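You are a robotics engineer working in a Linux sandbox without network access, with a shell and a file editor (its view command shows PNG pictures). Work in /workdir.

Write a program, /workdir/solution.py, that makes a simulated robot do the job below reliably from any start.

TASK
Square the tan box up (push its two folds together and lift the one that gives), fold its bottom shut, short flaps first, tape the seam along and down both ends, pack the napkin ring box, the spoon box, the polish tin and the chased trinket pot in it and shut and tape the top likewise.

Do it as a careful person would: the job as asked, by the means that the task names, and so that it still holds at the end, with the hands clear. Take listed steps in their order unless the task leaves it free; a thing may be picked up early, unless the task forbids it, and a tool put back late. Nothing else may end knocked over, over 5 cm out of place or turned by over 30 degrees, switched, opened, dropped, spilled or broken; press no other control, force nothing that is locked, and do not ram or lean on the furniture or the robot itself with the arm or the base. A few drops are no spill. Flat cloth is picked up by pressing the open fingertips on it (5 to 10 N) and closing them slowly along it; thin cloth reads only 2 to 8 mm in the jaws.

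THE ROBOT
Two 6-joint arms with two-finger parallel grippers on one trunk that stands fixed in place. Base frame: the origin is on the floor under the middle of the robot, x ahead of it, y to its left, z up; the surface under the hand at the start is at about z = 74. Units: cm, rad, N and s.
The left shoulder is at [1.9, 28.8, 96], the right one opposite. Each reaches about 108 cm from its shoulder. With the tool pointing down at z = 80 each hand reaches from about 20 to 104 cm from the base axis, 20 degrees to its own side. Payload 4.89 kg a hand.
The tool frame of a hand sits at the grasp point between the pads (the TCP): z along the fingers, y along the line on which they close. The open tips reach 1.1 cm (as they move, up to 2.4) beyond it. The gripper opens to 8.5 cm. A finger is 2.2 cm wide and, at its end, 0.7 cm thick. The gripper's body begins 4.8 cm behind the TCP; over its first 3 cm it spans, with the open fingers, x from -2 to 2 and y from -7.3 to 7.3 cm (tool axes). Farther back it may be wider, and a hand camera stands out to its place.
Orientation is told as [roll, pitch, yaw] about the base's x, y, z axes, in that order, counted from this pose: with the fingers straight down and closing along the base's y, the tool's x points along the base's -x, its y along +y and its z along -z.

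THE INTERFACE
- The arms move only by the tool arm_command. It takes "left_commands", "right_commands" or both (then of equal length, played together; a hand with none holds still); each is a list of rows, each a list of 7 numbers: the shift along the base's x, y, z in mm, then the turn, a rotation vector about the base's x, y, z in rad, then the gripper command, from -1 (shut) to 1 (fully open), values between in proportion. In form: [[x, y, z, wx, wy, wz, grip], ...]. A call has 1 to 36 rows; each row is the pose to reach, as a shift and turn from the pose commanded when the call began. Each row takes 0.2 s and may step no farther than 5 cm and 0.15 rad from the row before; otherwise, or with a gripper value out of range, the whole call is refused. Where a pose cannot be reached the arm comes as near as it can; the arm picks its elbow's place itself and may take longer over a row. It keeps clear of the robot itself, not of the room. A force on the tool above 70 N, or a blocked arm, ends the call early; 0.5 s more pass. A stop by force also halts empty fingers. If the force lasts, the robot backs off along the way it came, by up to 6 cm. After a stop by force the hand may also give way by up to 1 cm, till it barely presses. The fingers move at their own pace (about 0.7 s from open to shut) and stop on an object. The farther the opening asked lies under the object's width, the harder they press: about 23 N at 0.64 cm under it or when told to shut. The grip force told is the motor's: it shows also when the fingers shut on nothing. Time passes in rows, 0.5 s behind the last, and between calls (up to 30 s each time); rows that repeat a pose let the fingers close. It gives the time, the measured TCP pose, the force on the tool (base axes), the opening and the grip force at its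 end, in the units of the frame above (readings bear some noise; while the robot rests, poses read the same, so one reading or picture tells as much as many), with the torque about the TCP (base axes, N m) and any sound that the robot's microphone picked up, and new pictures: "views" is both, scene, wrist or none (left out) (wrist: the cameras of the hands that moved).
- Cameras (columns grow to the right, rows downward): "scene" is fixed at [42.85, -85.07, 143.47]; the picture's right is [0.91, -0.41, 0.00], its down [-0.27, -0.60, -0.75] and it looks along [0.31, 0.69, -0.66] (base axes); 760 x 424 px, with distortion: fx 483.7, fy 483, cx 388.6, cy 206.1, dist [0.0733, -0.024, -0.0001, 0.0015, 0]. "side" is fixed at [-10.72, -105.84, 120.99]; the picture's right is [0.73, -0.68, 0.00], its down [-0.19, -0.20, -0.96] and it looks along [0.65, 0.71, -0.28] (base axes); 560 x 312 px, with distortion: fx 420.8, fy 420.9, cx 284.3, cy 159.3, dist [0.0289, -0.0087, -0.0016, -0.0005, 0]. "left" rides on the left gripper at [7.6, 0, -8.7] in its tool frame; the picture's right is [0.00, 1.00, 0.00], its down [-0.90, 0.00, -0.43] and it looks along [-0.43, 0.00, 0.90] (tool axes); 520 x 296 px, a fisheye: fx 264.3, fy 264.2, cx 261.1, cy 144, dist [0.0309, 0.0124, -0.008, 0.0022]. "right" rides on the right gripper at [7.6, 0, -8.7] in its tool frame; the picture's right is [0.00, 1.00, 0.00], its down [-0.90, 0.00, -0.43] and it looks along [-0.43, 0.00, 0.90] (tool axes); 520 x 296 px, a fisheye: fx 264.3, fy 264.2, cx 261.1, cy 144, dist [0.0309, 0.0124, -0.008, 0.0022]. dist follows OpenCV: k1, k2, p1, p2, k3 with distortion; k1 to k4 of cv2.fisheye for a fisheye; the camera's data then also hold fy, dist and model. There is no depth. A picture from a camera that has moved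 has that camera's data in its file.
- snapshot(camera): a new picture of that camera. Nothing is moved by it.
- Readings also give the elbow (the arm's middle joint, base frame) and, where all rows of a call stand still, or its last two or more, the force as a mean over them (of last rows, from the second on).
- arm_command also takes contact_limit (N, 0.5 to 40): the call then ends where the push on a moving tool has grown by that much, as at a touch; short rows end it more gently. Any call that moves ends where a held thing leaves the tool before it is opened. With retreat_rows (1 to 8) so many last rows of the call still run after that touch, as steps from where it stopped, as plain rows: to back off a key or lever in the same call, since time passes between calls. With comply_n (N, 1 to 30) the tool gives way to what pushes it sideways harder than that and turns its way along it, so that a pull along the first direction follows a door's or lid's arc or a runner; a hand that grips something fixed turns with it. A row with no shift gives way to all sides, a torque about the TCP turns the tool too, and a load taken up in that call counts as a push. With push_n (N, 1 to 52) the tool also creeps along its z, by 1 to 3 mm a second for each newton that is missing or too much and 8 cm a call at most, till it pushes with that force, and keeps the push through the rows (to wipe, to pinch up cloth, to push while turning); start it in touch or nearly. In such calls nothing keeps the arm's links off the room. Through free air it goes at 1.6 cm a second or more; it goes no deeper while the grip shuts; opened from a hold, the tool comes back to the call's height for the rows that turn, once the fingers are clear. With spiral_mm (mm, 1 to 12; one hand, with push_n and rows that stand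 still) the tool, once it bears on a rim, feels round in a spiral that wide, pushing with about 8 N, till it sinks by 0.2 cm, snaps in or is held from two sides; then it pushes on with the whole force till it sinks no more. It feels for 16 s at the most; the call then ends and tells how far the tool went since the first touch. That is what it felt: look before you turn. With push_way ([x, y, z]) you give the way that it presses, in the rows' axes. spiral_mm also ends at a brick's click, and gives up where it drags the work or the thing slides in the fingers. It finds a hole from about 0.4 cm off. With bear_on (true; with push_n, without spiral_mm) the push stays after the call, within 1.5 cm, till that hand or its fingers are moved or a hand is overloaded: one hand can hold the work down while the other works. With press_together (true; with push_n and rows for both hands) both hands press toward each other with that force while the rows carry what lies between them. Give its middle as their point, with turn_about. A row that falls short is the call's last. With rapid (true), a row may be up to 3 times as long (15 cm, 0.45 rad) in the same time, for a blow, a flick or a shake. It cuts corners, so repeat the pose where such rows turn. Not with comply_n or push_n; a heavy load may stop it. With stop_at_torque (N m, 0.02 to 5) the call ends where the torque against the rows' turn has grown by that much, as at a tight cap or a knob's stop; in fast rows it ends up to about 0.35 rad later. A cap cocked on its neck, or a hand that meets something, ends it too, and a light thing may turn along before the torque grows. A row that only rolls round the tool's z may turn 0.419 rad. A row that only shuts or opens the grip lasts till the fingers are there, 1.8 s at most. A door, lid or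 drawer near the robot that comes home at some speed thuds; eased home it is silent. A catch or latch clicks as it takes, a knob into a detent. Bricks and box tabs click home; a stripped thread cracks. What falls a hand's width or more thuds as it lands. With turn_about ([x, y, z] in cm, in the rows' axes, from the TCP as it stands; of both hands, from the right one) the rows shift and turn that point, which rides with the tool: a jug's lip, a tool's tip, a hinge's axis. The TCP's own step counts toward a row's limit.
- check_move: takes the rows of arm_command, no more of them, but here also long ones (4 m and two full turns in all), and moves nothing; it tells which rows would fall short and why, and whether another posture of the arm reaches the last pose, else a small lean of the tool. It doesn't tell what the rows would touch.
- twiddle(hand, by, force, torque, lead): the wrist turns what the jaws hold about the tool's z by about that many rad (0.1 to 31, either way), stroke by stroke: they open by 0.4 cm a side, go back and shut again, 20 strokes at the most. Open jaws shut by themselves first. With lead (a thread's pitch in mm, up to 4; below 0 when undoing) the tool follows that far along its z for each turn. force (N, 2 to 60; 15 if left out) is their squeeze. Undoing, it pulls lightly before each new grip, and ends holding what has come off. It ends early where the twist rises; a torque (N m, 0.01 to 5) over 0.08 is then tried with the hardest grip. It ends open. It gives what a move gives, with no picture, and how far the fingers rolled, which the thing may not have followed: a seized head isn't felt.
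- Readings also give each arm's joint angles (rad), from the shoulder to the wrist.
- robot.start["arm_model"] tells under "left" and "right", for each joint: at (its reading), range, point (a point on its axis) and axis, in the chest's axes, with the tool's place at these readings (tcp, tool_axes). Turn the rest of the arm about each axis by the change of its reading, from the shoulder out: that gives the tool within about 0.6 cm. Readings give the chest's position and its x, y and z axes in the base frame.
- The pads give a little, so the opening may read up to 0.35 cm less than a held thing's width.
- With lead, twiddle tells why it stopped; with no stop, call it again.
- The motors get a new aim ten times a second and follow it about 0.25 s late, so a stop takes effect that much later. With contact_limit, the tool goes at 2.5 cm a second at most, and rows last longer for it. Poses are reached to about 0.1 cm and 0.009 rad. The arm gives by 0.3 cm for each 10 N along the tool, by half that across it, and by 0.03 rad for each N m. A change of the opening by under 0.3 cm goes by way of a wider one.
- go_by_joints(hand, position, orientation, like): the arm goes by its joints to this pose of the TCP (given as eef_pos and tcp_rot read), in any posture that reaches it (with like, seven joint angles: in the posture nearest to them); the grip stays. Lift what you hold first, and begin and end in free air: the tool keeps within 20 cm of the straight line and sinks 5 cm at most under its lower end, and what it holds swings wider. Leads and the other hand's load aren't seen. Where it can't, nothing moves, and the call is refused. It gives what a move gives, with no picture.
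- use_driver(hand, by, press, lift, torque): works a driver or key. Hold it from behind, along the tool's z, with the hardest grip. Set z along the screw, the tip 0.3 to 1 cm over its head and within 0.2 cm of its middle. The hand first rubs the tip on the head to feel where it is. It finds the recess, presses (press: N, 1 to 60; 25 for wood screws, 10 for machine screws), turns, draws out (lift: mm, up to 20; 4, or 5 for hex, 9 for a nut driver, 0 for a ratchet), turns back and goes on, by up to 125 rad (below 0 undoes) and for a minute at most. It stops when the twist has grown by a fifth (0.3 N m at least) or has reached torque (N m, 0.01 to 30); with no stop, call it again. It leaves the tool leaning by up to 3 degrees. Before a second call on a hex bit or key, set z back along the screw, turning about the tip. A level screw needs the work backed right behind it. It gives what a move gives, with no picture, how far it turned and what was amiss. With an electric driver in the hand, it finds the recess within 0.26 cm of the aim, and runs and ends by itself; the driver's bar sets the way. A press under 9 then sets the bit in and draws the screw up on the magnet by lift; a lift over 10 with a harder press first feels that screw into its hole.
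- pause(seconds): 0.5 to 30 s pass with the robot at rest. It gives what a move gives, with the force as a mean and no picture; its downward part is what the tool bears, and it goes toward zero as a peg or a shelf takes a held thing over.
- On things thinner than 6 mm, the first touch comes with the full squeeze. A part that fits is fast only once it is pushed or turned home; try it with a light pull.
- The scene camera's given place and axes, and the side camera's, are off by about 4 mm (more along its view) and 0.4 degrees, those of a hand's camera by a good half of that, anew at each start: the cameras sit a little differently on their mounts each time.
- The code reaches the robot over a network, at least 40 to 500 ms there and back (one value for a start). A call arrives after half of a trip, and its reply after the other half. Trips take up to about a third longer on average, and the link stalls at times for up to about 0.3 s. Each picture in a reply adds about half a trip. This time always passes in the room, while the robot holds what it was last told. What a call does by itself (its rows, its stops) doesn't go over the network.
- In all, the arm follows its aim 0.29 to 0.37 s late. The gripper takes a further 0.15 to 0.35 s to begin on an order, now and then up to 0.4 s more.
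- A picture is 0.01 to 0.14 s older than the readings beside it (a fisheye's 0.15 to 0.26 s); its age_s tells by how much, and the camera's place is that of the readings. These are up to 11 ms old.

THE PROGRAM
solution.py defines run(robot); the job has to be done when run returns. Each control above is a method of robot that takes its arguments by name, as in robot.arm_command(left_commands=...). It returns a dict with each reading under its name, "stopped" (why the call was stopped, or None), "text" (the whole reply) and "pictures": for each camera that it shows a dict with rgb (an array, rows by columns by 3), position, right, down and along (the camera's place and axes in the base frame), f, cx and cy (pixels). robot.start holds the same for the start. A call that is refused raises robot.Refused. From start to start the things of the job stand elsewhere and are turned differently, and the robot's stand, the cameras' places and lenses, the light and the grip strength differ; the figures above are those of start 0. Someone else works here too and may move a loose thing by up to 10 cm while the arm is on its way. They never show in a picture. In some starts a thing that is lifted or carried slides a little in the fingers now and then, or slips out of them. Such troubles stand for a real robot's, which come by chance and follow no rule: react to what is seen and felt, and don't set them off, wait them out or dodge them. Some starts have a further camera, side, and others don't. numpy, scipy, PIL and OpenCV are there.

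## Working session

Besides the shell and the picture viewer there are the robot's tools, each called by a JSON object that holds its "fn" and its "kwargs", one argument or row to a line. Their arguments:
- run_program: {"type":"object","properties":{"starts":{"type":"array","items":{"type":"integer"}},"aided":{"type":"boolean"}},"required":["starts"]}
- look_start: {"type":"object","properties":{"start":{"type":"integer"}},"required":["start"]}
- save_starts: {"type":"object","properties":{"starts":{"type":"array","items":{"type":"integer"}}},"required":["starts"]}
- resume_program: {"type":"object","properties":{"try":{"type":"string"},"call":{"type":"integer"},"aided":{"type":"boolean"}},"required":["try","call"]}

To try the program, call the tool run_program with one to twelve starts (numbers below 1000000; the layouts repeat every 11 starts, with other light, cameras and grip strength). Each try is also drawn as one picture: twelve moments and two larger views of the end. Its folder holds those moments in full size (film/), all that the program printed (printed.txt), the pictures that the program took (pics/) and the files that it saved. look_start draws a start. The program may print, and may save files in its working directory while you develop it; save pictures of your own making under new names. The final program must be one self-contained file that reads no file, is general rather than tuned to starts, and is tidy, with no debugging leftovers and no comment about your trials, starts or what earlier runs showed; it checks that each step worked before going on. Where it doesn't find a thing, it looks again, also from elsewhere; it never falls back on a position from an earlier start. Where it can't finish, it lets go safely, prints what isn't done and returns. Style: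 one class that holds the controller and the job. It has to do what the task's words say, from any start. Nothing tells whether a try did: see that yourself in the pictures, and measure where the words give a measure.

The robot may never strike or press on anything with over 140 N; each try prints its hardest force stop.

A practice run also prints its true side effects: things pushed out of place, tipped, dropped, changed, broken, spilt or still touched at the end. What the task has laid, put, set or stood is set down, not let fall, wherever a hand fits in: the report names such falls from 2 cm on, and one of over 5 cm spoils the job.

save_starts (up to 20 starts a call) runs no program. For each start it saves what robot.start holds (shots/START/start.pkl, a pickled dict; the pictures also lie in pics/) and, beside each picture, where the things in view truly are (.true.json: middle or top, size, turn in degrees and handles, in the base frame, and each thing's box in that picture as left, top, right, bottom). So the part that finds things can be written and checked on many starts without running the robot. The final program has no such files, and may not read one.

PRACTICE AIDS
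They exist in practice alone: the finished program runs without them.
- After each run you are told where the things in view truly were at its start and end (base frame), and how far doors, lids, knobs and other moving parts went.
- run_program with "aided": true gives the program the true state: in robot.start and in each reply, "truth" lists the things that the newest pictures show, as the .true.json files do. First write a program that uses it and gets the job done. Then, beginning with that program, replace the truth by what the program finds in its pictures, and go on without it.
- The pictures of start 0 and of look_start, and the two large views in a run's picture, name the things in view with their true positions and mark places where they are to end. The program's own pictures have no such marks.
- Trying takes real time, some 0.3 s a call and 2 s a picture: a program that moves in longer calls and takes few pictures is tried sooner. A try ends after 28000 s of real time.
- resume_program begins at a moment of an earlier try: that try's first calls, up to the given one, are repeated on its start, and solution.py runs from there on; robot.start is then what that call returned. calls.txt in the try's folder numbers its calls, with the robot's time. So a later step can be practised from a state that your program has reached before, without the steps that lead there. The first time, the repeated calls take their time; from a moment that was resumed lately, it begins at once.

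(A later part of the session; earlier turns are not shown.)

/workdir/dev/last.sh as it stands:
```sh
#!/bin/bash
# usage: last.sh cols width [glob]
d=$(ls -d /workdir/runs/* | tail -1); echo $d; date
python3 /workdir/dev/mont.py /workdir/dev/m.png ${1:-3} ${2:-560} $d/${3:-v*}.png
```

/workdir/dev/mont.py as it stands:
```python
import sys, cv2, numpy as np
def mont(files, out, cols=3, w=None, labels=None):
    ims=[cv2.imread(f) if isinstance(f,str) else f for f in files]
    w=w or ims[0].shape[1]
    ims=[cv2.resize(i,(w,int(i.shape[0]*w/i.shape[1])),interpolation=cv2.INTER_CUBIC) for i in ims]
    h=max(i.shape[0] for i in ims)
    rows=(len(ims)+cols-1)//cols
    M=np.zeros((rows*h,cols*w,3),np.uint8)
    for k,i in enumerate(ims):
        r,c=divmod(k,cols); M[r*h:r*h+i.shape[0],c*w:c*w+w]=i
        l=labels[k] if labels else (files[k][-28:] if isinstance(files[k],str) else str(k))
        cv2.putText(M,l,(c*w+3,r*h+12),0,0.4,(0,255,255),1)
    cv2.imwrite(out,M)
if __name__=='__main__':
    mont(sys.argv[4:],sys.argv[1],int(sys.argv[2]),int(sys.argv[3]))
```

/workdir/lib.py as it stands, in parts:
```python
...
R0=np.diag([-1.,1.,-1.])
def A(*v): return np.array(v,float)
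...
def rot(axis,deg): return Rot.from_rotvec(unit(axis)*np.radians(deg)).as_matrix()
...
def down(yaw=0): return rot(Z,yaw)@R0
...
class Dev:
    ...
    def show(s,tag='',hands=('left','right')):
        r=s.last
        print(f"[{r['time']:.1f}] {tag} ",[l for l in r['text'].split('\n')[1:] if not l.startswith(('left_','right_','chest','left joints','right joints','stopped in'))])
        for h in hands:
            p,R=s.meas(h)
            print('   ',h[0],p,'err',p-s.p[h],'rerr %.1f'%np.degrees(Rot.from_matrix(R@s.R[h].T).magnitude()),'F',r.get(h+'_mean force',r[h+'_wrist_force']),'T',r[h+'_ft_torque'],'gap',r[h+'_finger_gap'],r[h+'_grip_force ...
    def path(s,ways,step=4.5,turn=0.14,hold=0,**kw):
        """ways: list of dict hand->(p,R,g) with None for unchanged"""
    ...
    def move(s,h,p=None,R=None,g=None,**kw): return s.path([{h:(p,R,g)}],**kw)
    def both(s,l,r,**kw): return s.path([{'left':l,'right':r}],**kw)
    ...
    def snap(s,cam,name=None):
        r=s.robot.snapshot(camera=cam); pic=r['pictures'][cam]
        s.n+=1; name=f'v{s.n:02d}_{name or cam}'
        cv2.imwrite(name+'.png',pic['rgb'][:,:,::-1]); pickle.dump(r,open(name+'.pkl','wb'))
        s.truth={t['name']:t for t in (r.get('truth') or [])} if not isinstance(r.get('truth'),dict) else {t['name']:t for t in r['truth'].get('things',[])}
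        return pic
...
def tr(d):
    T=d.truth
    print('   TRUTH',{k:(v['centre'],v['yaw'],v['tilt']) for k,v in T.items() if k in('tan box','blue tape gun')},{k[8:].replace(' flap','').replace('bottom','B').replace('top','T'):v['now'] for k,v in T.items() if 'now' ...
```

View /workdir/dev/m.png

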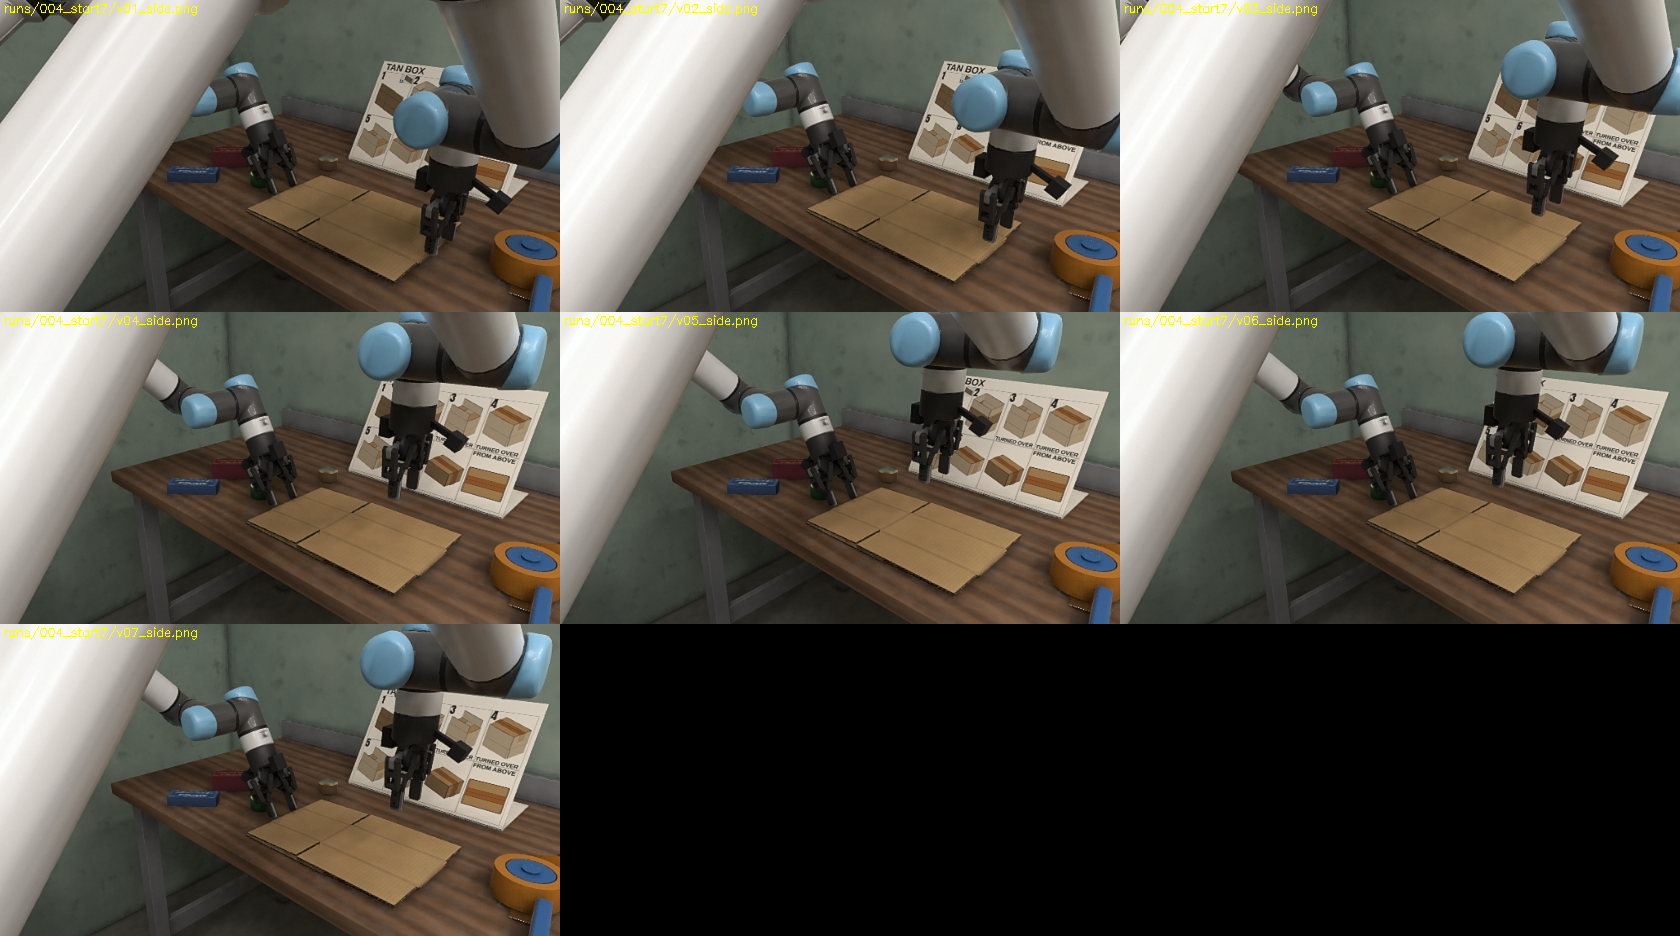

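```bash
cd /workdir; cat >> lib.py <<'E'
import builtins
def print(*a,**k):
    if os.path.exists('.link'):
        with open('log.txt','a') as f: builtins.print(*a,file=f,**k)
    else: builtins.print(*a,**k)
E
sed -i "s/,'q',np.array(r\[h+'_joint angles'\]))/)/; s/'err',p-s.p\[h\],'rerr %.1f'%np.degrees(Rot.from_matrix(R@s.R\[h\].T).magnitude())/'err %.2f %.1f'%(np.linalg.norm(p-s.p[h]),np.degrees(Rot.from_matrix(R@s.R[h].T).magnitude()))/" lib.py
echo 'cat $d/log.txt' >> dev/last.sh
cat > solution.py <<'E'
import sys
sys.path.insert(0,'/workdir')
from lib import *
def run(robot):
    t0=time.time()
    d=Dev(robot)
    d.both((A(76.5,9.7,76.2),),(A(76.5,-30.0,75.95),),step=.3); d.show()
    d.move('right',d.p['right']+A(0,3,0),step=.15,contact_limit=6); d.show(); d.snap('side'); tr(d)
    p0=d.p['right'].copy()
    for a in (10,20,40,65,90):
        W=[]
        for b in np.linspace(a-(10 if a<30 else 20 if a<50 else 25),a,6)[1:]:
            b=np.radians(b)
            W.append({'right':(p0+A(0,15-15*np.cos(b)+min(.3,b*3),15*np.sin(b)-min(1,b*2)),)})
        d.path(W,step=.5,hold=3); d.show(a); d.snap('side'); tr(d)
    d.move('right',d.p['right']+A(0,-3,0),step=.5,hold=3);  d.show(); d.snap('side'); tr(d)
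    d.move('right',d.p['right']+A(0,-4,-1),step=.5,hold=3);  d.show(); d.snap('side'); tr(d)
    print(time.time()-t0)
E
```

```text
(no output)
```

{"fn": "resume_program", "kwargs": {
  "try": "003_start7",
  "call": 18,
  "aided": true
}}

```text
start 7: the program ran to its end; ended at 65 s after 17 calls; force stops 0; side effects: order carton left is still touched; picture: runs/005_start7/film.png
truly, at the start (base frame, cm): tan box middle [76.5, -2.5, 74.2], turned -90.0 degrees; napkin ring box middle [79.1, 32.4, 76.2], turned 133.0 degrees; tan box inside top [71.5, -2.5, 81.8], turned -90.0 degrees; spoon box middle [65.6, 31.2, 75.3], turned 130.0 degrees; polish tin middle [75.6, 16.8, 75.5], turned 123.0 degrees; chased trinket pot middle [95.1, 10.9, 75.9], turned -151.0 degrees; tan box right bottom flap middle [67.5, -21.0, 74.4], turned to -0.0 degrees (shut 90.0, open 0.0); tan box back bottom flap middle [67.1, -17.5, 75.1], turned to 0.0 degrees (shut 90.0, open 0.0); tan box right wall middle [76.5, -21.0, 74.4], turned to 2.0 degrees (shut 90.0, open 0.0); tan box back wall middle [76.5, -17.5, 75.1], turned to 178.0 degrees (shut 90.0, open 0.0); tan box right top flap middle [85.5, -21.0, 74.4], turned to -0.0 degrees (shut 90.0, open 0.0); blue tape gun middle [78.9, -43.6, 76.9], turned 10.0 degrees; tan box back top flap middle [85.9, -17.5, 75.1], turned to 0.0 degrees (shut 90.0, open 0.0); tan box front bottom flap middle [67.1, -2.5, 74.2], turned to 0.0 degrees (shut 90.0, open 0.0); tan box left bottom flap middle [67.5, 1.0, 74.8], turned to 0.0 degrees (shut 90.0, open 0.0); tan box left wall middle [76.5, 1.0, 74.8], turned to 2.0 degrees (shut 90.0, open 0.0)
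truly, at the end (base frame, cm): tan box middle [76.7, 8.7, 74.2], turned -91.0 degrees; napkin ring box middle [79.1, 32.4, 76.2], turned 133.0 degrees; tan box inside top [71.7, 8.7, 81.8], turned -91.0 degrees; spoon box middle [65.6, 31.2, 75.3], turned 130.0 degrees; polish tin middle [75.7, 22.7, 75.5], turned 117.0 degrees; chased trinket pot middle [95.1, 10.9, 75.9], turned -151.0 degrees; tan box left wall middle [76.7, 12.2, 74.8], turned to 2.0 degrees (shut 90.0, open 0.0); tan box left bottom flap middle [67.7, 12.3, 74.8], turned to 0.3 degrees (shut 90.0, open 0.0); tan box front bottom flap middle [67.3, 8.8, 74.2], turned to 0.1 degrees (shut 90.0, open 0.0); tan box left top flap middle [85.7, 12.1, 74.8], turned to 0.3 degrees (shut 90.0, open 0.0); tan box front top flap middle [86.1, 8.6, 74.2], turned to 0.0 degrees (shut 90.0, open 0.0); tan box back wall middle [76.5, -6.3, 75.1], turned to 178.0 degrees (shut 90.0, open 0.0); tan box right wall middle [76.5, -9.8, 74.4], turned to 2.0 degrees (shut 90.0, open 0.0); tan box back bottom flap middle [67.1, -6.2, 75.1], turned to 0.4 degrees (shut 90.0, open 0.0); tan box back top flap middle [85.9, -6.4, 75.1], turned to 0.5 degrees (shut 90.0, open 0.0); tan box right top flap middle [85.5, -9.9, 74.4], turned to -0.1 degrees (shut 90.0, open 0.0)
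truly, parts that move: tan box right bottom flap turns from 90 (shut) to 0 (open) degrees: -0 at the start, -0 to -0 on the way, -0 at the end; tan box back bottom flap turns from 90 (shut) to 0 (open) degrees: 0 at the start, 0 to 0.4 on the way, 0.4 at the end; tan box right wall turns from 90 (shut) to 0 (open) degrees: 2 at the start, 2 to 2 on the way, 2 at the end; tan box back wall turns from 90 (shut) to 0 (open) degrees: 178 at the start, 178 to 178 on the way, 178 at the end; tan box right top flap turns from 90 (shut) to 0 (open) degrees: -0 at the start, -0.1 to -0 on the way, -0.1 at the end; tan box back top flap turns from 90 (shut) to 0 (open) degrees: 0 at the start, 0 to 0.5 on the way, 0.5 at the end; tan box front bottom flap turns from 90 (shut) to 0 (open) degrees: 0 at the start, -0.8 to 0.1 on the way, 0.1 at the end; tan box left bottom flap turns from 90 (shut) to 0 (open) degrees: 0 at the start, 0 to 1 on the way, 0.3 at the end
```

```bash
cd /workdir; dev/last.sh
```

```text
/workdir/runs/005_start7
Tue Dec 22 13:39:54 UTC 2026
[35.1]   []
    l [76.46  9.63 76.18] err 0.08 0.0 F [0.1, -0.1, 0.2] T [-0.02, 0.03, -0.01] gap 6.05 0.0
    r [ 76.52 -29.98  75.89] err 0.07 0.1 F [-0.3, 0.5, 0.3] T [0.0, -0.04, -0.03] gap 6.06 0.3
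STOP stopped in row 9 (right hand): the force on the tool changed by as much as was asked; the 
[37.7]   []
    l [76.49  9.82 76.34] err 0.18 0.0 F [-0.1, 0.3, 1.3] T [-0.01, 0.02, -0.04] gap 6.05 0.6
    r [ 76.49 -29.13  75.97] err 0.00 0.0 F [-0.1, 0.1, -0.2] T [-0.01, 0.0, 0.02] gap 6.06 0.2
   TRUTH {'tan box': ([76.5, -2.0, 74.2], -90.0, 0), 'blue tape gun': ([78.9, -43.6, 76.9], 10.0, 0)} {'left wall': 2.0, 'right wall': 2.0, 'back wall': 178.0, 'left B': 0.0, 'left T': 0.0, 'right T': -0.0, 'right B': -0.0, 'front B': 0.0, 'front T': 0.0}
[40.6] 10  []
    l [76.51  9.89 76.39] err 0.27 0.1 F [-0.22, 3.29, 2.26] T [0.06, 0.02, 0.03] gap 6.07 1.1
    r [ 76.53 -28.87  78.22] err 0.27 0.3 F [-0.12, -4.11, -0.14] T [-0.12, -0.01, 0.03] gap 6.06 0.0
   TRUTH {'tan box': ([76.5, -1.8, 74.7], -90.0, 3), 'blue tape gun': ([78.9, -43.6, 76.9], 10.0, 0)} {'left wall': 2.0, 'right wall': 2.0, 'left B': 0.0, 'back wall': 178.0, 'left T': 0.0, 'right B': -0.0, 'right T': -0.0, 'front B': 0.0, 'front T': 0.0}
[43.5] 20  []
    l [76.55 10.04 76.5 ] err 0.46 0.3 F [-0.52, 6.98, 4.16] T [0.05, 0.04, -0.04] gap 6.07 2.0
    r [ 76.49 -28.31  80.43] err 0.39 0.5 F [0.22, -8.4, 0.42] T [-0.15, 0.05, 0.02] gap 6.06 0.1
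   TRUTH {'tan box': ([76.5, -1.5, 75.3], -90.0, 6)} {'left wall': 2.0, 'right wall': 2.0, 'left B': 0.0, 'left T': 0.0, 'back wall': 178.0, 'right B': -0.0, 'right T': -0.0, 'front B': 0.0, 'front T': 0.0, 'back B': 0.0}
[48.1] 40  []
    l [76.69 10.22 76.91] err 0.90 0.6 F [-0.12, 10.62, 11.57] T [0.27, -0.02, 0.01] gap 6.31 4.7
    r [ 76.54 -25.93  84.79] err 0.64 0.8 F [-0.02, -17.05, 3.39] T [-0.31, 0.04, 0.0] gap 6.06 0.1
   TRUTH {'tan box': ([76.6, 0.3, 76.6], -90.0, 13)} {'left wall': 2.0, 'right wall': 2.0, 'left B': 0.0, 'left T': 0.0, 'back wall': 178.0, 'right B': -0.0, 'right T': -0.0, 'front B': 0.0, 'front T': 0.0, 'back B': 0.0}
[53.1] 65  []
    l [76.53 10.07 76.6 ] err 0.55 0.4 F [0.42, 6.59, 5.6] T [0.02, 0.04, -0.02] gap 7.31 1.4
    r [ 76.5  -20.62  88.54] err 0.45 0.4 F [-0.24, -9.62, 1.98] T [-0.16, 0.01, 0.06] gap 6.06 0.4
   TRUTH {'tan box': ([76.6, 4.9, 77.8], -90.0, 19)} {'left wall': 2.0, 'left B': 0.0, 'left T': 0.0, 'right wall': 2.0, 'front B': 0.0, 'front T': 0.0, 'back wall': 178.0, 'right B': -0.0, 'right T': -0.0, 'back B': 0.0}
[58.0] 90  []
    l [76.72 10.78 77.29] err 1.55 0.4 F [-1.71, 26.25, 18.19] T [0.02, 0.36, -0.34] gap 8.79 0.0
    r [ 76.69 -15.11  90.42] err 1.37 1.4 F [0.62, -36.9, 8.09] T [-0.59, -0.1, 0.3] gap 6.06 0.8
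   TRUTH {'tan box': ([76.7, 9.8, 78.3], -90.0, 22)} {'left wall': 2.0, 'right wall': 2.0, 'left T': 0.3, 'left B': 1.0, 'front T': -0.1, 'front B': -0.8, 'back wall': 178.0, 'right B': -0.0, 'right T': -0.0, 'back B': 0.0}
STOP stopped in row 6 (left hand): the held thing left the tool; the commanded pose is now the 
[60.3]   []
    l [76.53  9.8  76.36] err 0.19 0.2 F [0.0, 3.2, 4.9] T [0.06, 0.01, 0.03] gap 6.67 0.1
    r [ 76.52 -15.74  89.99] err 0.00 0.0 F [0.3, 0.0, 0.7] T [-0.04, -0.01, 0.0] gap 6.06 0.1
   TRUTH {'tan box': ([76.7, 8.7, 74.2], -91.0, 0)} {'left wall': 2.0, 'left B': 0.3, 'front B': 0.1, 'left T': 0.3, 'front T': 0.0, 'back wall': 178.0, 'right wall': 2.0, 'back B': 0.4, 'back T': 0.5, 'right T': -0.1}
[64.0]   []
    l [76.52  9.75 76.39] err 0.20 0.5 F [-0.13, 2.21, 5.2] T [0.03, -0.02, -0.04] gap 6.63 0.9
    r [ 76.44 -19.69  88.96] err 0.10 0.0 F [-0.04, 0.0, 0.03] T [0.01, 0.01, -0.01] gap 6.01 0.1
   TRUTH {'tan box': ([76.7, 8.7, 74.2], -91.0, 0)} {'left wall': 2.0, 'left B': 0.3, 'front B': 0.1, 'left T': 0.3, 'front T': 0.0, 'back wall': 178.0, 'right wall': 2.0, 'back B': 0.4, 'back T': 0.5, 'right T': -0.1}
55.5437867641449
```

View /workdir/dev/m.png

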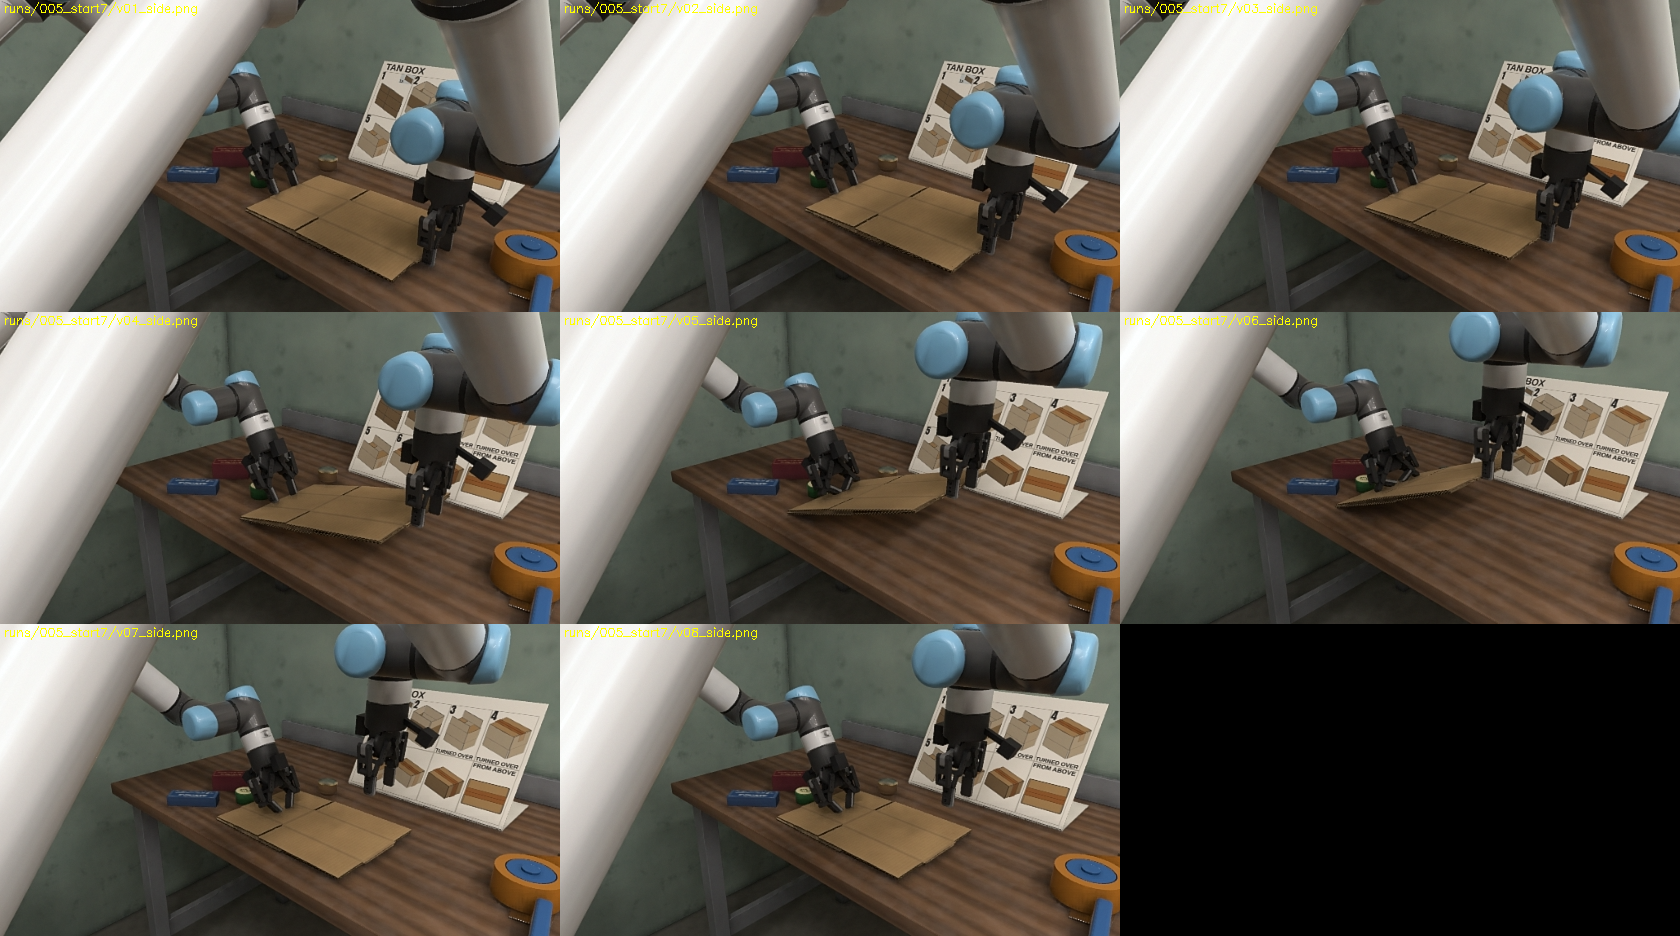

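```bash
cd /workdir; python3 - <<'E'
s=open('lib.py').read()
s=s.replace("""{k[8:].replace(' flap','').replace('bottom','B').replace('top','T'):v['now'] for k,v in T.items() if 'now' in v})""","""' '.join(k[8:].replace(' flap','').replace(' bottom','B').replace(' top','T').replace(' wall','W')+'=%g'%v['now'] for k,v in sorted(T.items()) if 'now' in v and abs(v['now'])>.5 and 'back wall' not in k))""")
open('lib.py','w').write(s)
E
cat > solution.py <<'E'
import sys
sys.path.insert(0,'/workdir')
from lib import *
def run(robot):
    t0=time.time()
    d=Dev(robot)
    d.move('left',A(76.5,11,78),down(-90))
    d.both((A(76.5,10.2,75.95),),(A(76.5,-30.0,75.95),),step=.5); d.show()
    d.move('right',d.p['right']+A(0,3,0),step=.15,contact_limit=6); d.show()
    for k in range(7):
        d.move('right',d.p['right']+A(0,.35,0.1),step=.1,hold=3); d.show(); d.snap('side'); tr(d)
        if d.truth['tan box left wall']['now']>5 or d.last['stopped']: break
    print(time.time()-t0)
E
```

```text
(no output)
```

{"fn": "resume_program", "kwargs": {
  "try": "003_start7",
  "call": 18,
  "aided": true
}}

```text
start 7: the program ran to its end; ended at 59 s after 17 calls; force stops 0; side effects: order carton is still touched; order carton right is still touched; order carton back is still touched; order carton left is still touched; picture: runs/006_start7/film.png
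truly, at the start (base frame, cm): tan box middle [76.5, -2.5, 74.2], turned -90.0 degrees; napkin ring box middle [79.1, 32.4, 76.2], turned 133.0 degrees; tan box inside top [71.5, -2.5, 81.8], turned -90.0 degrees; spoon box middle [65.6, 31.2, 75.3], turned 130.0 degrees; polish tin middle [75.6, 16.8, 75.5], turned 123.0 degrees; chased trinket pot middle [95.1, 10.9, 75.9], turned -151.0 degrees; tan box right bottom flap middle [67.5, -21.0, 74.4], turned to -0.0 degrees (shut 90.0, open 0.0); tan box back bottom flap middle [67.1, -17.5, 75.1], turned to 0.0 degrees (shut 90.0, open 0.0); tan box right wall middle [76.5, -21.0, 74.4], turned to 2.0 degrees (shut 90.0, open 0.0); tan box back wall middle [76.5, -17.5, 75.1], turned to 178.0 degrees (shut 90.0, open 0.0); tan box right top flap middle [85.5, -21.0, 74.4], turned to -0.0 degrees (shut 90.0, open 0.0); blue tape gun middle [78.9, -43.6, 76.9], turned 10.0 degrees; tan box back top flap middle [85.9, -17.5, 75.1], turned to 0.0 degrees (shut 90.0, open 0.0); tan box front bottom flap middle [67.1, -2.5, 74.2], turned to 0.0 degrees (shut 90.0, open 0.0); tan box left bottom flap middle [67.5, 1.0, 74.8], turned to 0.0 degrees (shut 90.0, open 0.0); tan box left wall middle [76.5, 1.0, 74.8], turned to 2.0 degrees (shut 90.0, open 0.0)
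truly, at the end (base frame, cm): tan box middle [76.7, -0.5, 74.2], turned -90.0 degrees; napkin ring box middle [79.1, 32.4, 76.2], turned 133.0 degrees; tan box inside top [71.7, -0.5, 81.8], turned -90.0 degrees; spoon box middle [65.6, 31.2, 75.3], turned 130.0 degrees; polish tin middle [75.6, 16.8, 75.5], turned 123.0 degrees; chased trinket pot middle [95.1, 10.9, 75.9], turned -151.0 degrees; tan box left wall middle [76.7, 3.0, 75.2], turned to 4.7 degrees (shut 90.0, open 0.0); tan box right wall middle [76.6, -19.0, 74.8], turned to 4.7 degrees (shut 90.0, open 0.0); tan box back wall middle [76.6, -15.5, 75.8], turned to 175.3 degrees (shut 90.0, open 0.0); tan box left top flap middle [85.7, 3.0, 75.2], turned to 0.0 degrees (shut 90.0, open 0.0); tan box left bottom flap middle [67.7, 3.1, 75.2], turned to 0.0 degrees (shut 90.0, open 0.0); tan box right bottom flap middle [67.6, -19.0, 74.8], turned to -0.0 degrees (shut 90.0, open 0.0); tan box right top flap middle [85.6, -19.0, 74.8], turned to -0.0 degrees (shut 90.0, open 0.0); tan box back bottom flap middle [67.2, -15.4, 75.8], turned to 0.0 degrees (shut 90.0, open 0.0); tan box back top flap middle [86.0, -15.5, 75.8], turned to 0.0 degrees (shut 90.0, open 0.0); tan box front top flap middle [86.0, -0.5, 74.2], turned to 0.0 degrees (shut 90.0, open 0.0)
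truly, parts that move: tan box right bottom flap turns from 90 (shut) to 0 (open) degrees: -0 at the start, -0 to -0 on the way, -0 at the end; tan box back bottom flap turns from 90 (shut) to 0 (open) degrees: 0 at the start, 0 to 0 on the way, 0 at the end; tan box right wall turns from 90 (shut) to 0 (open) degrees: 2 at the start, 2 to 4.7 on the way, 4.7 at the end; tan box back wall turns from 90 (shut) to 0 (open) degrees: 178 at the start, 175.3 to 178 on the way, 175.3 at the end; tan box right top flap turns from 90 (shut) to 0 (open) degrees: -0 at the start, -0 to -0 on the way, -0 at the end; tan box back top flap turns from 90 (shut) to 0 (open) degrees: 0 at the start, 0 to 0 on the way, 0 at the end; tan box front bottom flap turns from 90 (shut) to 0 (open) degrees: 0 at the start, 0 to 0 on the way, 0 at the end; tan box left bottom flap turns from 90 (shut) to 0 (open) degrees: 0 at the start, 0 to 0 on the way, 0 at the end
```

```bash
cd /workdir; dev/last.sh
```

```text
/workdir/runs/006_start7
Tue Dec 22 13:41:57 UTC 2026
[36.8]   []
    l [76.51 10.15 75.89] err 0.08 0.2 F [0.1, 0.9, 0.3] T [0.02, 0.01, 0.0] gap 6.05 0.1
    r [ 76.46 -29.98  76.03] err 0.09 0.1 F [-0.2, 0.0, 0.4] T [-0.06, 0.04, 0.04] gap 6.06 0.2
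STOP stopped in row 11 (right hand): the force on the tool changed by as much as was asked; the
[39.8]   []
    l [76.55 10.34 75.93] err 0.15 0.3 F [0.5, 1.3, 0.8] T [0.0, 0.02, -0.02] gap 6.05 0.3
    r [ 76.45 -28.81  75.97] err 0.00 0.0 F [0.8, -0.2, -1.0] T [-0.03, 0.02, -0.03] gap 6.06 0.1
[42.1]   []
    l [76.54 10.5  75.91] err 0.31 0.5 F [0.17, 5.05, 0.06] T [0.08, -0.02, -0.08] gap 6.05 0.4
    r [ 76.45 -28.65  75.99] err 0.21 0.2 F [0.03, -5.58, 0.35] T [-0.03, 0.02, 0.0] gap 6.06 0.5
   TRUTH {'tan box': ([76.5, -1.6, 74.2], -90.0, 0), 'blue tape gun': ([78.9, -43.6, 76.9], 10.0, 0)} leftW=2 rightW=2
[44.8]   []
    l [76.58 10.67 75.93] err 0.48 0.7 F [-0.65, 8.97, 0.2] T [0.12, 0.01, -0.1] gap 6.05 0.6
    r [ 76.44 -28.49  76.11] err 0.38 0.4 F [0.29, -9.2, -0.34] T [-0.12, 0.0, 0.02] gap 6.06 0.2
   TRUTH {'tan box': ([76.5, -1.4, 74.2], -90.0, 0), 'blue tape gun': ([78.9, -43.6, 76.9], 10.0, 0)} leftW=2 rightW=2
[47.6]   []
    l [76.59 10.81 75.94] err 0.62 0.8 F [-0.36, 12.46, 0.19] T [0.19, -0.01, -0.04] gap 6.05 0.0
    r [ 76.53 -28.33  76.16] err 0.59 0.5 F [0.33, -12.78, -0.06] T [-0.21, -0.03, 0.07] gap 6.06 0.4
   TRUTH {'tan box': ([76.6, -1.3, 74.2], -90.0, 0), 'blue tape gun': ([78.9, -43.6, 76.9], 10.0, 0)} leftW=2 rightW=2
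[50.3]   []
    l [76.62 10.97 75.93] err 0.78 1.0 F [-0.39, 16.96, 0.7] T [0.25, 0.03, -0.14] gap 6.05 0.1
    r [ 76.47 -28.15  76.24] err 0.75 0.7 F [0.45, -17.67, -0.15] T [-0.22, -0.02, 0.0] gap 6.06 0.2
   TRUTH {'tan box': ([76.6, -1.1, 74.2], -90.0, 0)} leftW=2 rightW=2
[53.0]   []
    l [76.63 11.19 75.93] err 1.00 1.3 F [-0.25, 22.42, 1.29] T [0.36, -0.01, -0.17] gap 6.05 0.1
    r [ 76.54 -27.9   76.44] err 0.85 1.0 F [0.29, -22.97, -0.06] T [-0.31, 0.0, 0.11] gap 6.06 0.2
   TRUTH {'tan box': ([76.6, -0.9, 74.3], -90.0, 1)} leftW=2 rightW=2
[55.8]   []
    l [76.68 11.37 75.92] err 1.18 1.5 F [-0.15, 27.26, 1.13] T [0.42, -0.03, -0.23] gap 6.05 0.3
    r [ 76.52 -27.72  76.62] err 1.01 1.2 F [-0.08, -28.3, 0.37] T [-0.4, 0.01, 0.08] gap 6.06 0.3
   TRUTH {'tan box': ([76.6, -0.7, 74.4], -90.0, 1)} leftW=2 rightW=2
[58.5]   []
    l [76.69 11.51 75.94] err 1.32 1.7 F [-0.24, 31.63, 1.44] T [0.47, -0.04, -0.2] gap 6.05 0.3
    r [ 76.57 -27.52  76.7 ] err 1.17 1.5 F [0.05, -33.27, 1.27] T [-0.47, -0.02, 0.17] gap 6.06 0.6
   TRUTH {'tan box': ([76.7, -0.5, 74.2], -90.0, 0)} leftW=4.7 rightW=4.7
53.63506507873535
```

```bash
cd /workdir; cat > solution.py <<'E'
import sys
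sys.path.insert(0,'/workdir')
from lib import *
def run(robot):
    t0=time.time()
    d=Dev(robot)
    d.p['left']=A(76.5,10.2,75.95); d.R['left']=down(-90); d.R['right']=down(90); d.p['right']=A(76.45,-28.81+2.45,76.67)
    d.g={'left':6,'right':6}
    prev=5
    for a in (15,30,60,90):
        W=[]
        for b in np.linspace(prev,a,6)[1:]:
            t=np.clip((b-40)*.5,0,30); piv=A(76.5,9.1,74.1)
            r=np.radians(b)
            W.append({'right':(A(76.5,-28.9+15-15*np.cos(r)+min(2.5,14/b),75.95+15*np.sin(r)-min(1.5,r*5)),),
              'left':(piv+rot(X,-t)@(A(76.5,10.2,75.95)-piv)+Z*2.2*np.sin(np.radians(t)),rot(X,-t)@down(-90))})
        prev=a
        d.path(W,step=.5,hold=3); d.show(a); d.snap('side'); tr(d)
    d.move('right',d.p['right']+A(0,-3,0),step=.5,hold=3);  d.show(); d.snap('side'); tr(d)
    d.move('right',d.p['right']+A(0,-7,-2),step=.5,hold=3);  d.show(); d.snap('side'); tr(d)
    print(time.time()-t0)
E
```

```text
(no output)
```

{"fn": "resume_program", "kwargs": {
  "try": "006_start7",
  "call": 34,
  "aided": true
}}

```text
start 7: the program ran to its end; ended at 86 s after 12 calls; force stops 0; side effects: order carton right is still touched; picture: runs/007_start7/film.png
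truly, at the start (base frame, cm): tan box middle [76.5, -2.5, 74.2], turned -90.0 degrees; napkin ring box middle [79.1, 32.4, 76.2], turned 133.0 degrees; tan box inside top [71.5, -2.5, 81.8], turned -90.0 degrees; spoon box middle [65.6, 31.2, 75.3], turned 130.0 degrees; polish tin middle [75.6, 16.8, 75.5], turned 123.0 degrees; chased trinket pot middle [95.1, 10.9, 75.9], turned -151.0 degrees; tan box right bottom flap middle [67.5, -21.0, 74.4], turned to -0.0 degrees (shut 90.0, open 0.0); tan box back bottom flap middle [67.1, -17.5, 75.1], turned to 0.0 degrees (shut 90.0, open 0.0); tan box right wall middle [76.5, -21.0, 74.4], turned to 2.0 degrees (shut 90.0, open 0.0); tan box back wall middle [76.5, -17.5, 75.1], turned to 178.0 degrees (shut 90.0, open 0.0); tan box right top flap middle [85.5, -21.0, 74.4], turned to -0.0 degrees (shut 90.0, open 0.0); blue tape gun middle [78.9, -43.6, 76.9], turned 10.0 degrees; tan box back top flap middle [85.9, -17.5, 75.1], turned to 0.0 degrees (shut 90.0, open 0.0); tan box front bottom flap middle [67.1, -2.5, 74.2], turned to 0.0 degrees (shut 90.0, open 0.0); tan box left bottom flap middle [67.5, 1.0, 74.8], turned to 0.0 degrees (shut 90.0, open 0.0); tan box left wall middle [76.5, 1.0, 74.8], turned to 2.0 degrees (shut 90.0, open 0.0)
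truly, at the end (base frame, cm): tan box middle [76.6, -1.8, 74.2], turned -90.0 degrees; napkin ring box middle [79.1, 32.4, 76.2], turned 133.0 degrees; tan box inside top [71.6, -1.8, 81.8], turned -90.0 degrees; spoon box middle [65.6, 31.2, 75.3], turned 130.0 degrees; polish tin middle [75.6, 16.8, 75.5], turned 123.0 degrees; chased trinket pot middle [95.1, 10.9, 75.9], turned -151.0 degrees; tan box left wall middle [76.6, 4.5, 80.2], turned to 50.0 degrees (shut 90.0, open 0.0); tan box right wall middle [76.6, -17.8, 80.0], turned to 50.0 degrees (shut 90.0, open 0.0); tan box left bottom flap middle [67.6, 4.5, 80.2], turned to 0.0 degrees (shut 90.0, open 0.0); tan box left top flap middle [85.6, 4.5, 80.2], turned to 0.0 degrees (shut 90.0, open 0.0); tan box back wall middle [76.6, -11.5, 86.0], turned to 130.0 degrees (shut 90.0, open 0.0); tan box right bottom flap middle [67.6, -17.8, 80.0], turned to -0.0 degrees (shut 90.0, open 0.0); tan box right top flap middle [85.6, -17.8, 80.0], turned to -0.0 degrees (shut 90.0, open 0.0); tan box back bottom flap middle [67.2, -11.5, 86.0], turned to 0.0 degrees (shut 90.0, open 0.0); tan box back top flap middle [86.0, -11.4, 86.0], turned to 0.0 degrees (shut 90.0, open 0.0); tan box front bottom flap middle [67.2, -1.8, 74.2], turned to 0.0 degrees (shut 90.0, open 0.0)
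truly, parts that move: tan box right bottom flap turns from 90 (shut) to 0 (open) degrees: -0 at the start, -0 to -0 on the way, -0 at the end; tan box back bottom flap turns from 90 (shut) to 0 (open) degrees: 0 at the start, 0 to 0 on the way, 0 at the end; tan box right wall turns from 90 (shut) to 0 (open) degrees: 2 at the start, 2 to 94.5 on the way, 50 at the end; tan box back wall turns from 90 (shut) to 0 (open) degrees: 178 at the start, 85.5 to 178 on the way, 130 at the end; tan box right top flap turns from 90 (shut) to 0 (open) degrees: -0 at the start, -0 to -0 on the way, -0 at the end; tan box back top flap turns from 90 (shut) to 0 (open) degrees: 0 at the start, 0 to 0 on the way, 0 at the end; tan box front bottom flap turns from 90 (shut) to 0 (open) degrees: 0 at the start, 0 to 0 on the way, 0 at the end; tan box left bottom flap turns from 90 (shut) to 0 (open) degrees: 0 at the start, 0 to 0 on the way, 0 at the end
```

```bash
cd /workdir; dev/last.sh; tail -3 runs/006*/calls.txt
```

```text
/workdir/runs/007_start7
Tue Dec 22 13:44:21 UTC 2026
[61.4] 15  []
    l [76.6  10.91 75.91] err 0.72 0.9 F [-0.09, 15.19, 0.66] T [0.19, 0.02, -0.12] gap 6.04 0.3
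    r [ 76.53 -27.96  78.59] err 0.51 0.6 F [-0.19, -14.45, 0.91] T [-0.19, 0.03, 0.04] gap 6.04 0.1
   TRUTH {'tan box': ([76.6, -1.2, 74.2], -90.0, 0)} leftW=12 rightW=12
[65.4] 30  []
    l [76.59 10.89 75.89] err 0.70 0.8 F [-0.12, 14.22, 0.1] T [0.19, -0.04, -0.07] gap 6.04 0.7
    r [ 76.45 -26.97  81.97] err 0.55 0.5 F [-0.25, -13.7, 3.5] T [-0.14, 0.03, 0.03] gap 6.04 0.6
   TRUTH {'tan box': ([76.6, -1.3, 74.2], -90.0, 0)} leftW=25.8 rightW=25.8
[71.2] 60  []
    l [76.54 10.71 76.05] err 0.22 0.3 F [0.06, 1.9, -0.13] T [0.06, 0.02, -0.02] gap 6.04 0.1
    r [ 76.46 -21.3   87.37] err 0.16 0.2 F [-0.4, -3.2, 0.92] T [0.03, 0.02, -0.04] gap 6.04 0.5
   TRUTH {'tan box': ([76.5, -1.8, 74.4], -90.0, 1)} leftW=62.8 rightW=62.8
[77.2] 90  []
    l [76.53 11.06 76.32] err 0.20 0.3 F [-0.08, 3.96, -1.26] T [-0.24, 0.01, -0.03] gap 6.04 0.1
    r [ 76.55 -13.86  89.32] err 0.18 0.1 F [0.05, -4.03, 0.25] T [-0.11, -0.03, 0.03] gap 6.04 0.4
   TRUTH {'tan box': ([76.5, -1.8, 74.8], -90.0, 3)} leftW=94.5 rightW=94.5
[80.3]   []
    l [76.53 10.99 76.29] err 0.12 0.4 F [-0.13, 1.16, -1.2] T [0.04, 0.02, -0.02] gap 6.04 0.1
    r [ 76.54 -16.91  89.43] err 0.17 0.2 F [0.09, -0.98, 0.31] T [-0.01, 0.05, 0.02] gap 6.04 0.2
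   TRUTH {'tan box': ([76.5, -1.9, 74.9], -90.0, 1)} leftW=81.6 rightW=81.6
[85.2]   []
    l [76.53 10.99 76.32] err 0.14 0.4 F [-0.06, 0.2, 0.08] T [0.02, 0.03, -0.01] gap 6.04 0.0
    r [ 76.61 -23.82  87.32] err 0.19 0.2 F [0.0, -0.36, 0.23] T [0.01, -0.02, 0.0] gap 6.04 0.1
   TRUTH {'tan box': ([76.6, -1.8, 74.2], -90.0, 0)} leftW=50 rightW=50
49.51494836807251
33 56.1 s snapshot
34 58.5 s arm_command
35 58.8 s snapshot
```

View /workdir/dev/m.png

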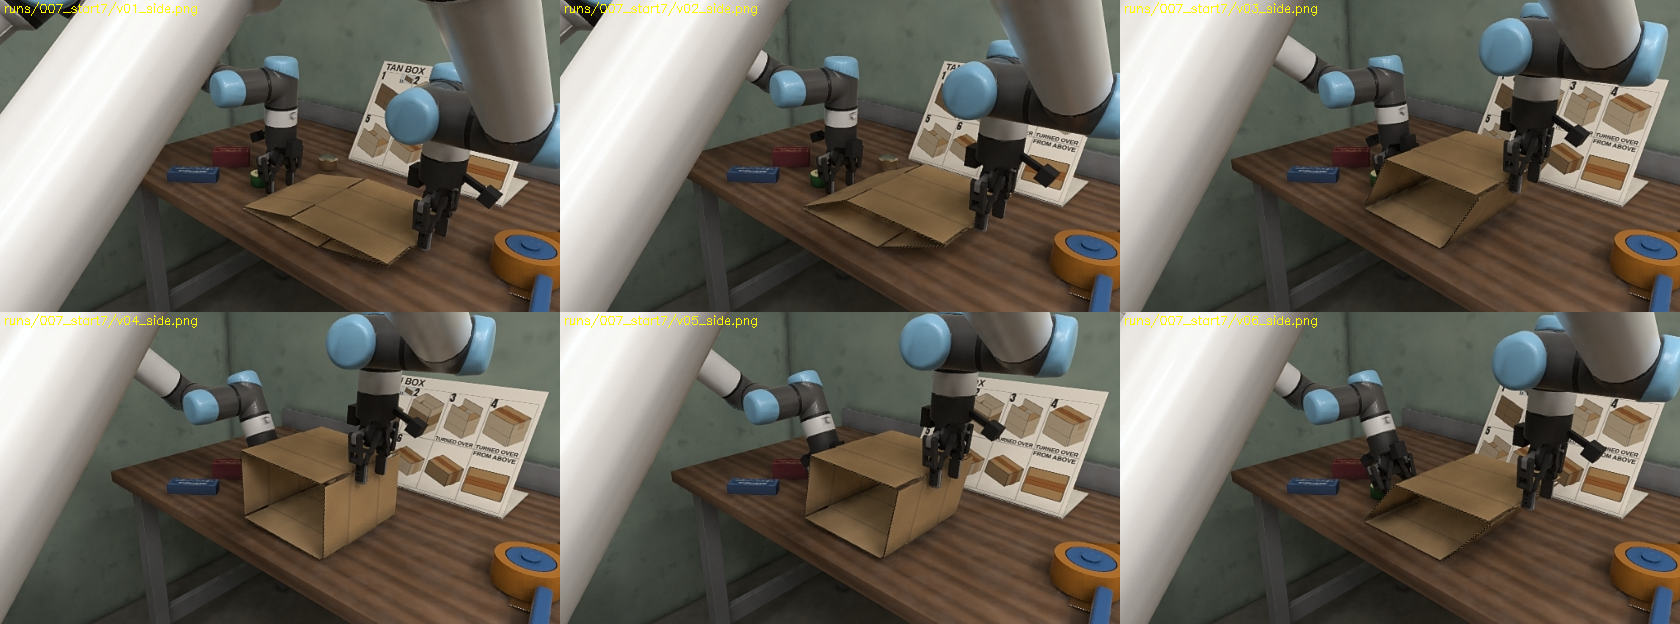

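```bash
cd /workdir; cat > solution.py <<'E'
import sys
sys.path.insert(0,'/workdir')
from lib import *
def run(robot):
    t0=time.time()
    d=Dev(robot)
    RL=rot(Y,-50)@R0
    d.path([{'left':(A(76.5,16,90),None,0)},{'left':(A(58,10,90),RL)},{'left':(A(58,0,78),)},{'left':(A(63.8,0,77.5),)}])
    d.move('left',A(63.8,0,74),contact_limit=6,step=.4); d.move('left',d.p['left']-Z*.2); d.show()
    def at(b):
        r=np.radians(b); t=np.clip(b-85,0,80)*0
        return A(76.5,-12.8-15*np.cos(r)-1.4+np.clip((b-110)/40,0,1)*.3,74.4+15*np.sin(r)+np.clip((b-90)/30,0,1)*1.5)
    prev=50
    for a,back in ((110,55),(130,60),(150,65),(165,70)):
        d.path([{'right':(at(b),)} for b in np.linspace(prev,a,14)[1:]],hold=4); d.show(a); d.snap('side'); tr(d)
        d.path([{'right':(at(b),)} for b in np.linspace(a,back,14)[1:]],hold=4); d.show(back); d.snap('side'); tr(d)
        prev=back
        if max(d.truth.get('tan box right wall',{}).get('now',0),d.truth.get('tan box left wall',{}).get('now',0))>84: break
    robot.pause(seconds=20); d.snap('side'); tr(d)
    print(time.time()-t0)
E
```

```text
(no output)
```

{"fn": "resume_program", "kwargs": {
  "try": "007_start7",
  "call": 45,
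  "aided": true
}}

```text
start 7: the program ran to its end; ended at 140 s after 17 calls; force stops 0; side effects: order carton right is still touched; order carton front bottom is still touched; picture: runs/008_start7/film.png
truly, at the start (base frame, cm): tan box middle [76.5, -2.5, 74.2], turned -90.0 degrees; napkin ring box middle [79.1, 32.4, 76.2], turned 133.0 degrees; tan box inside top [71.5, -2.5, 81.8], turned -90.0 degrees; spoon box middle [65.6, 31.2, 75.3], turned 130.0 degrees; polish tin middle [75.6, 16.8, 75.5], turned 123.0 degrees; chased trinket pot middle [95.1, 10.9, 75.9], turned -151.0 degrees; tan box right bottom flap middle [67.5, -21.0, 74.4], turned to -0.0 degrees (shut 90.0, open 0.0); tan box back bottom flap middle [67.1, -17.5, 75.1], turned to 0.0 degrees (shut 90.0, open 0.0); tan box right wall middle [76.5, -21.0, 74.4], turned to 2.0 degrees (shut 90.0, open 0.0); tan box back wall middle [76.5, -17.5, 75.1], turned to 178.0 degrees (shut 90.0, open 0.0); tan box right top flap middle [85.5, -21.0, 74.4], turned to -0.0 degrees (shut 90.0, open 0.0); blue tape gun middle [78.9, -43.6, 76.9], turned 10.0 degrees; tan box back top flap middle [85.9, -17.5, 75.1], turned to 0.0 degrees (shut 90.0, open 0.0); tan box front bottom flap middle [67.1, -2.5, 74.2], turned to 0.0 degrees (shut 90.0, open 0.0); tan box left bottom flap middle [67.5, 1.0, 74.8], turned to 0.0 degrees (shut 90.0, open 0.0); tan box left wall middle [76.5, 1.0, 74.8], turned to 2.0 degrees (shut 90.0, open 0.0)
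truly, at the end (base frame, cm): tan box middle [77.2, 3.2, 74.2], turned -89.0 degrees; napkin ring box middle [79.1, 32.4, 76.2], turned 133.0 degrees; tan box inside top [72.2, 3.0, 81.8], turned -89.0 degrees; spoon box middle [65.6, 31.2, 75.3], turned 130.0 degrees; polish tin middle [75.7, 19.5, 75.5], turned 119.0 degrees; chased trinket pot middle [95.1, 10.9, 75.9], turned -151.0 degrees; tan box right wall middle [77.3, -3.1, 80.2], turned to 130.3 degrees (shut 90.0, open 0.0); tan box front bottom flap middle [67.8, 2.9, 74.2], turned to 0.0 degrees (shut 90.0, open 0.0); tan box right bottom flap middle [68.3, -3.3, 80.2], turned to -0.0 degrees (shut 90.0, open 0.0); tan box right top flap middle [86.3, -2.9, 80.2], turned to -0.0 degrees (shut 90.0, open 0.0); tan box back wall middle [76.9, 12.9, 86.0], turned to 49.7 degrees (shut 90.0, open 0.0); tan box front top flap middle [86.5, 3.4, 74.2], turned to 0.1 degrees (shut 90.0, open 0.0); tan box back bottom flap middle [67.6, 12.7, 86.0], turned to 0.0 degrees (shut 90.0, open 0.0); tan box back top flap middle [86.3, 13.1, 86.0], turned to 0.0 degrees (shut 90.0, open 0.0); tan box left bottom flap middle [67.8, 19.0, 80.0], turned to 0.0 degrees (shut 90.0, open 0.0); tan box left wall middle [76.8, 19.2, 80.0], turned to 130.3 degrees (shut 90.0, open 0.0)
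truly, parts that move: tan box right bottom flap turns from 90 (shut) to 0 (open) degrees: -0 at the start, -0 to -0 on the way, -0 at the end; tan box back bottom flap turns from 90 (shut) to 0 (open) degrees: 0 at the start, 0 to 0 on the way, 0 at the end; tan box right wall turns from 90 (shut) to 0 (open) degrees: 2 at the start, 2 to 135 on the way, 130.3 at the end; tan box back wall turns from 90 (shut) to 0 (open) degrees: 178 at the start, 45 to 178 on the way, 49.7 at the end; tan box right top flap turns from 90 (shut) to 0 (open) degrees: -0 at the start, -0 to -0 on the way, -0 at the end; tan box back top flap turns from 90 (shut) to 0 (open) degrees: 0 at the start, 0 to 0 on the way, 0 at the end; tan box front bottom flap turns from 90 (shut) to 0 (open) degrees: 0 at the start, 0 to 0.1 on the way, 0 at the end; tan box left bottom flap turns from 90 (shut) to 0 (open) degrees: 0 at the start, 0 to 0 on the way, 0 at the end
```

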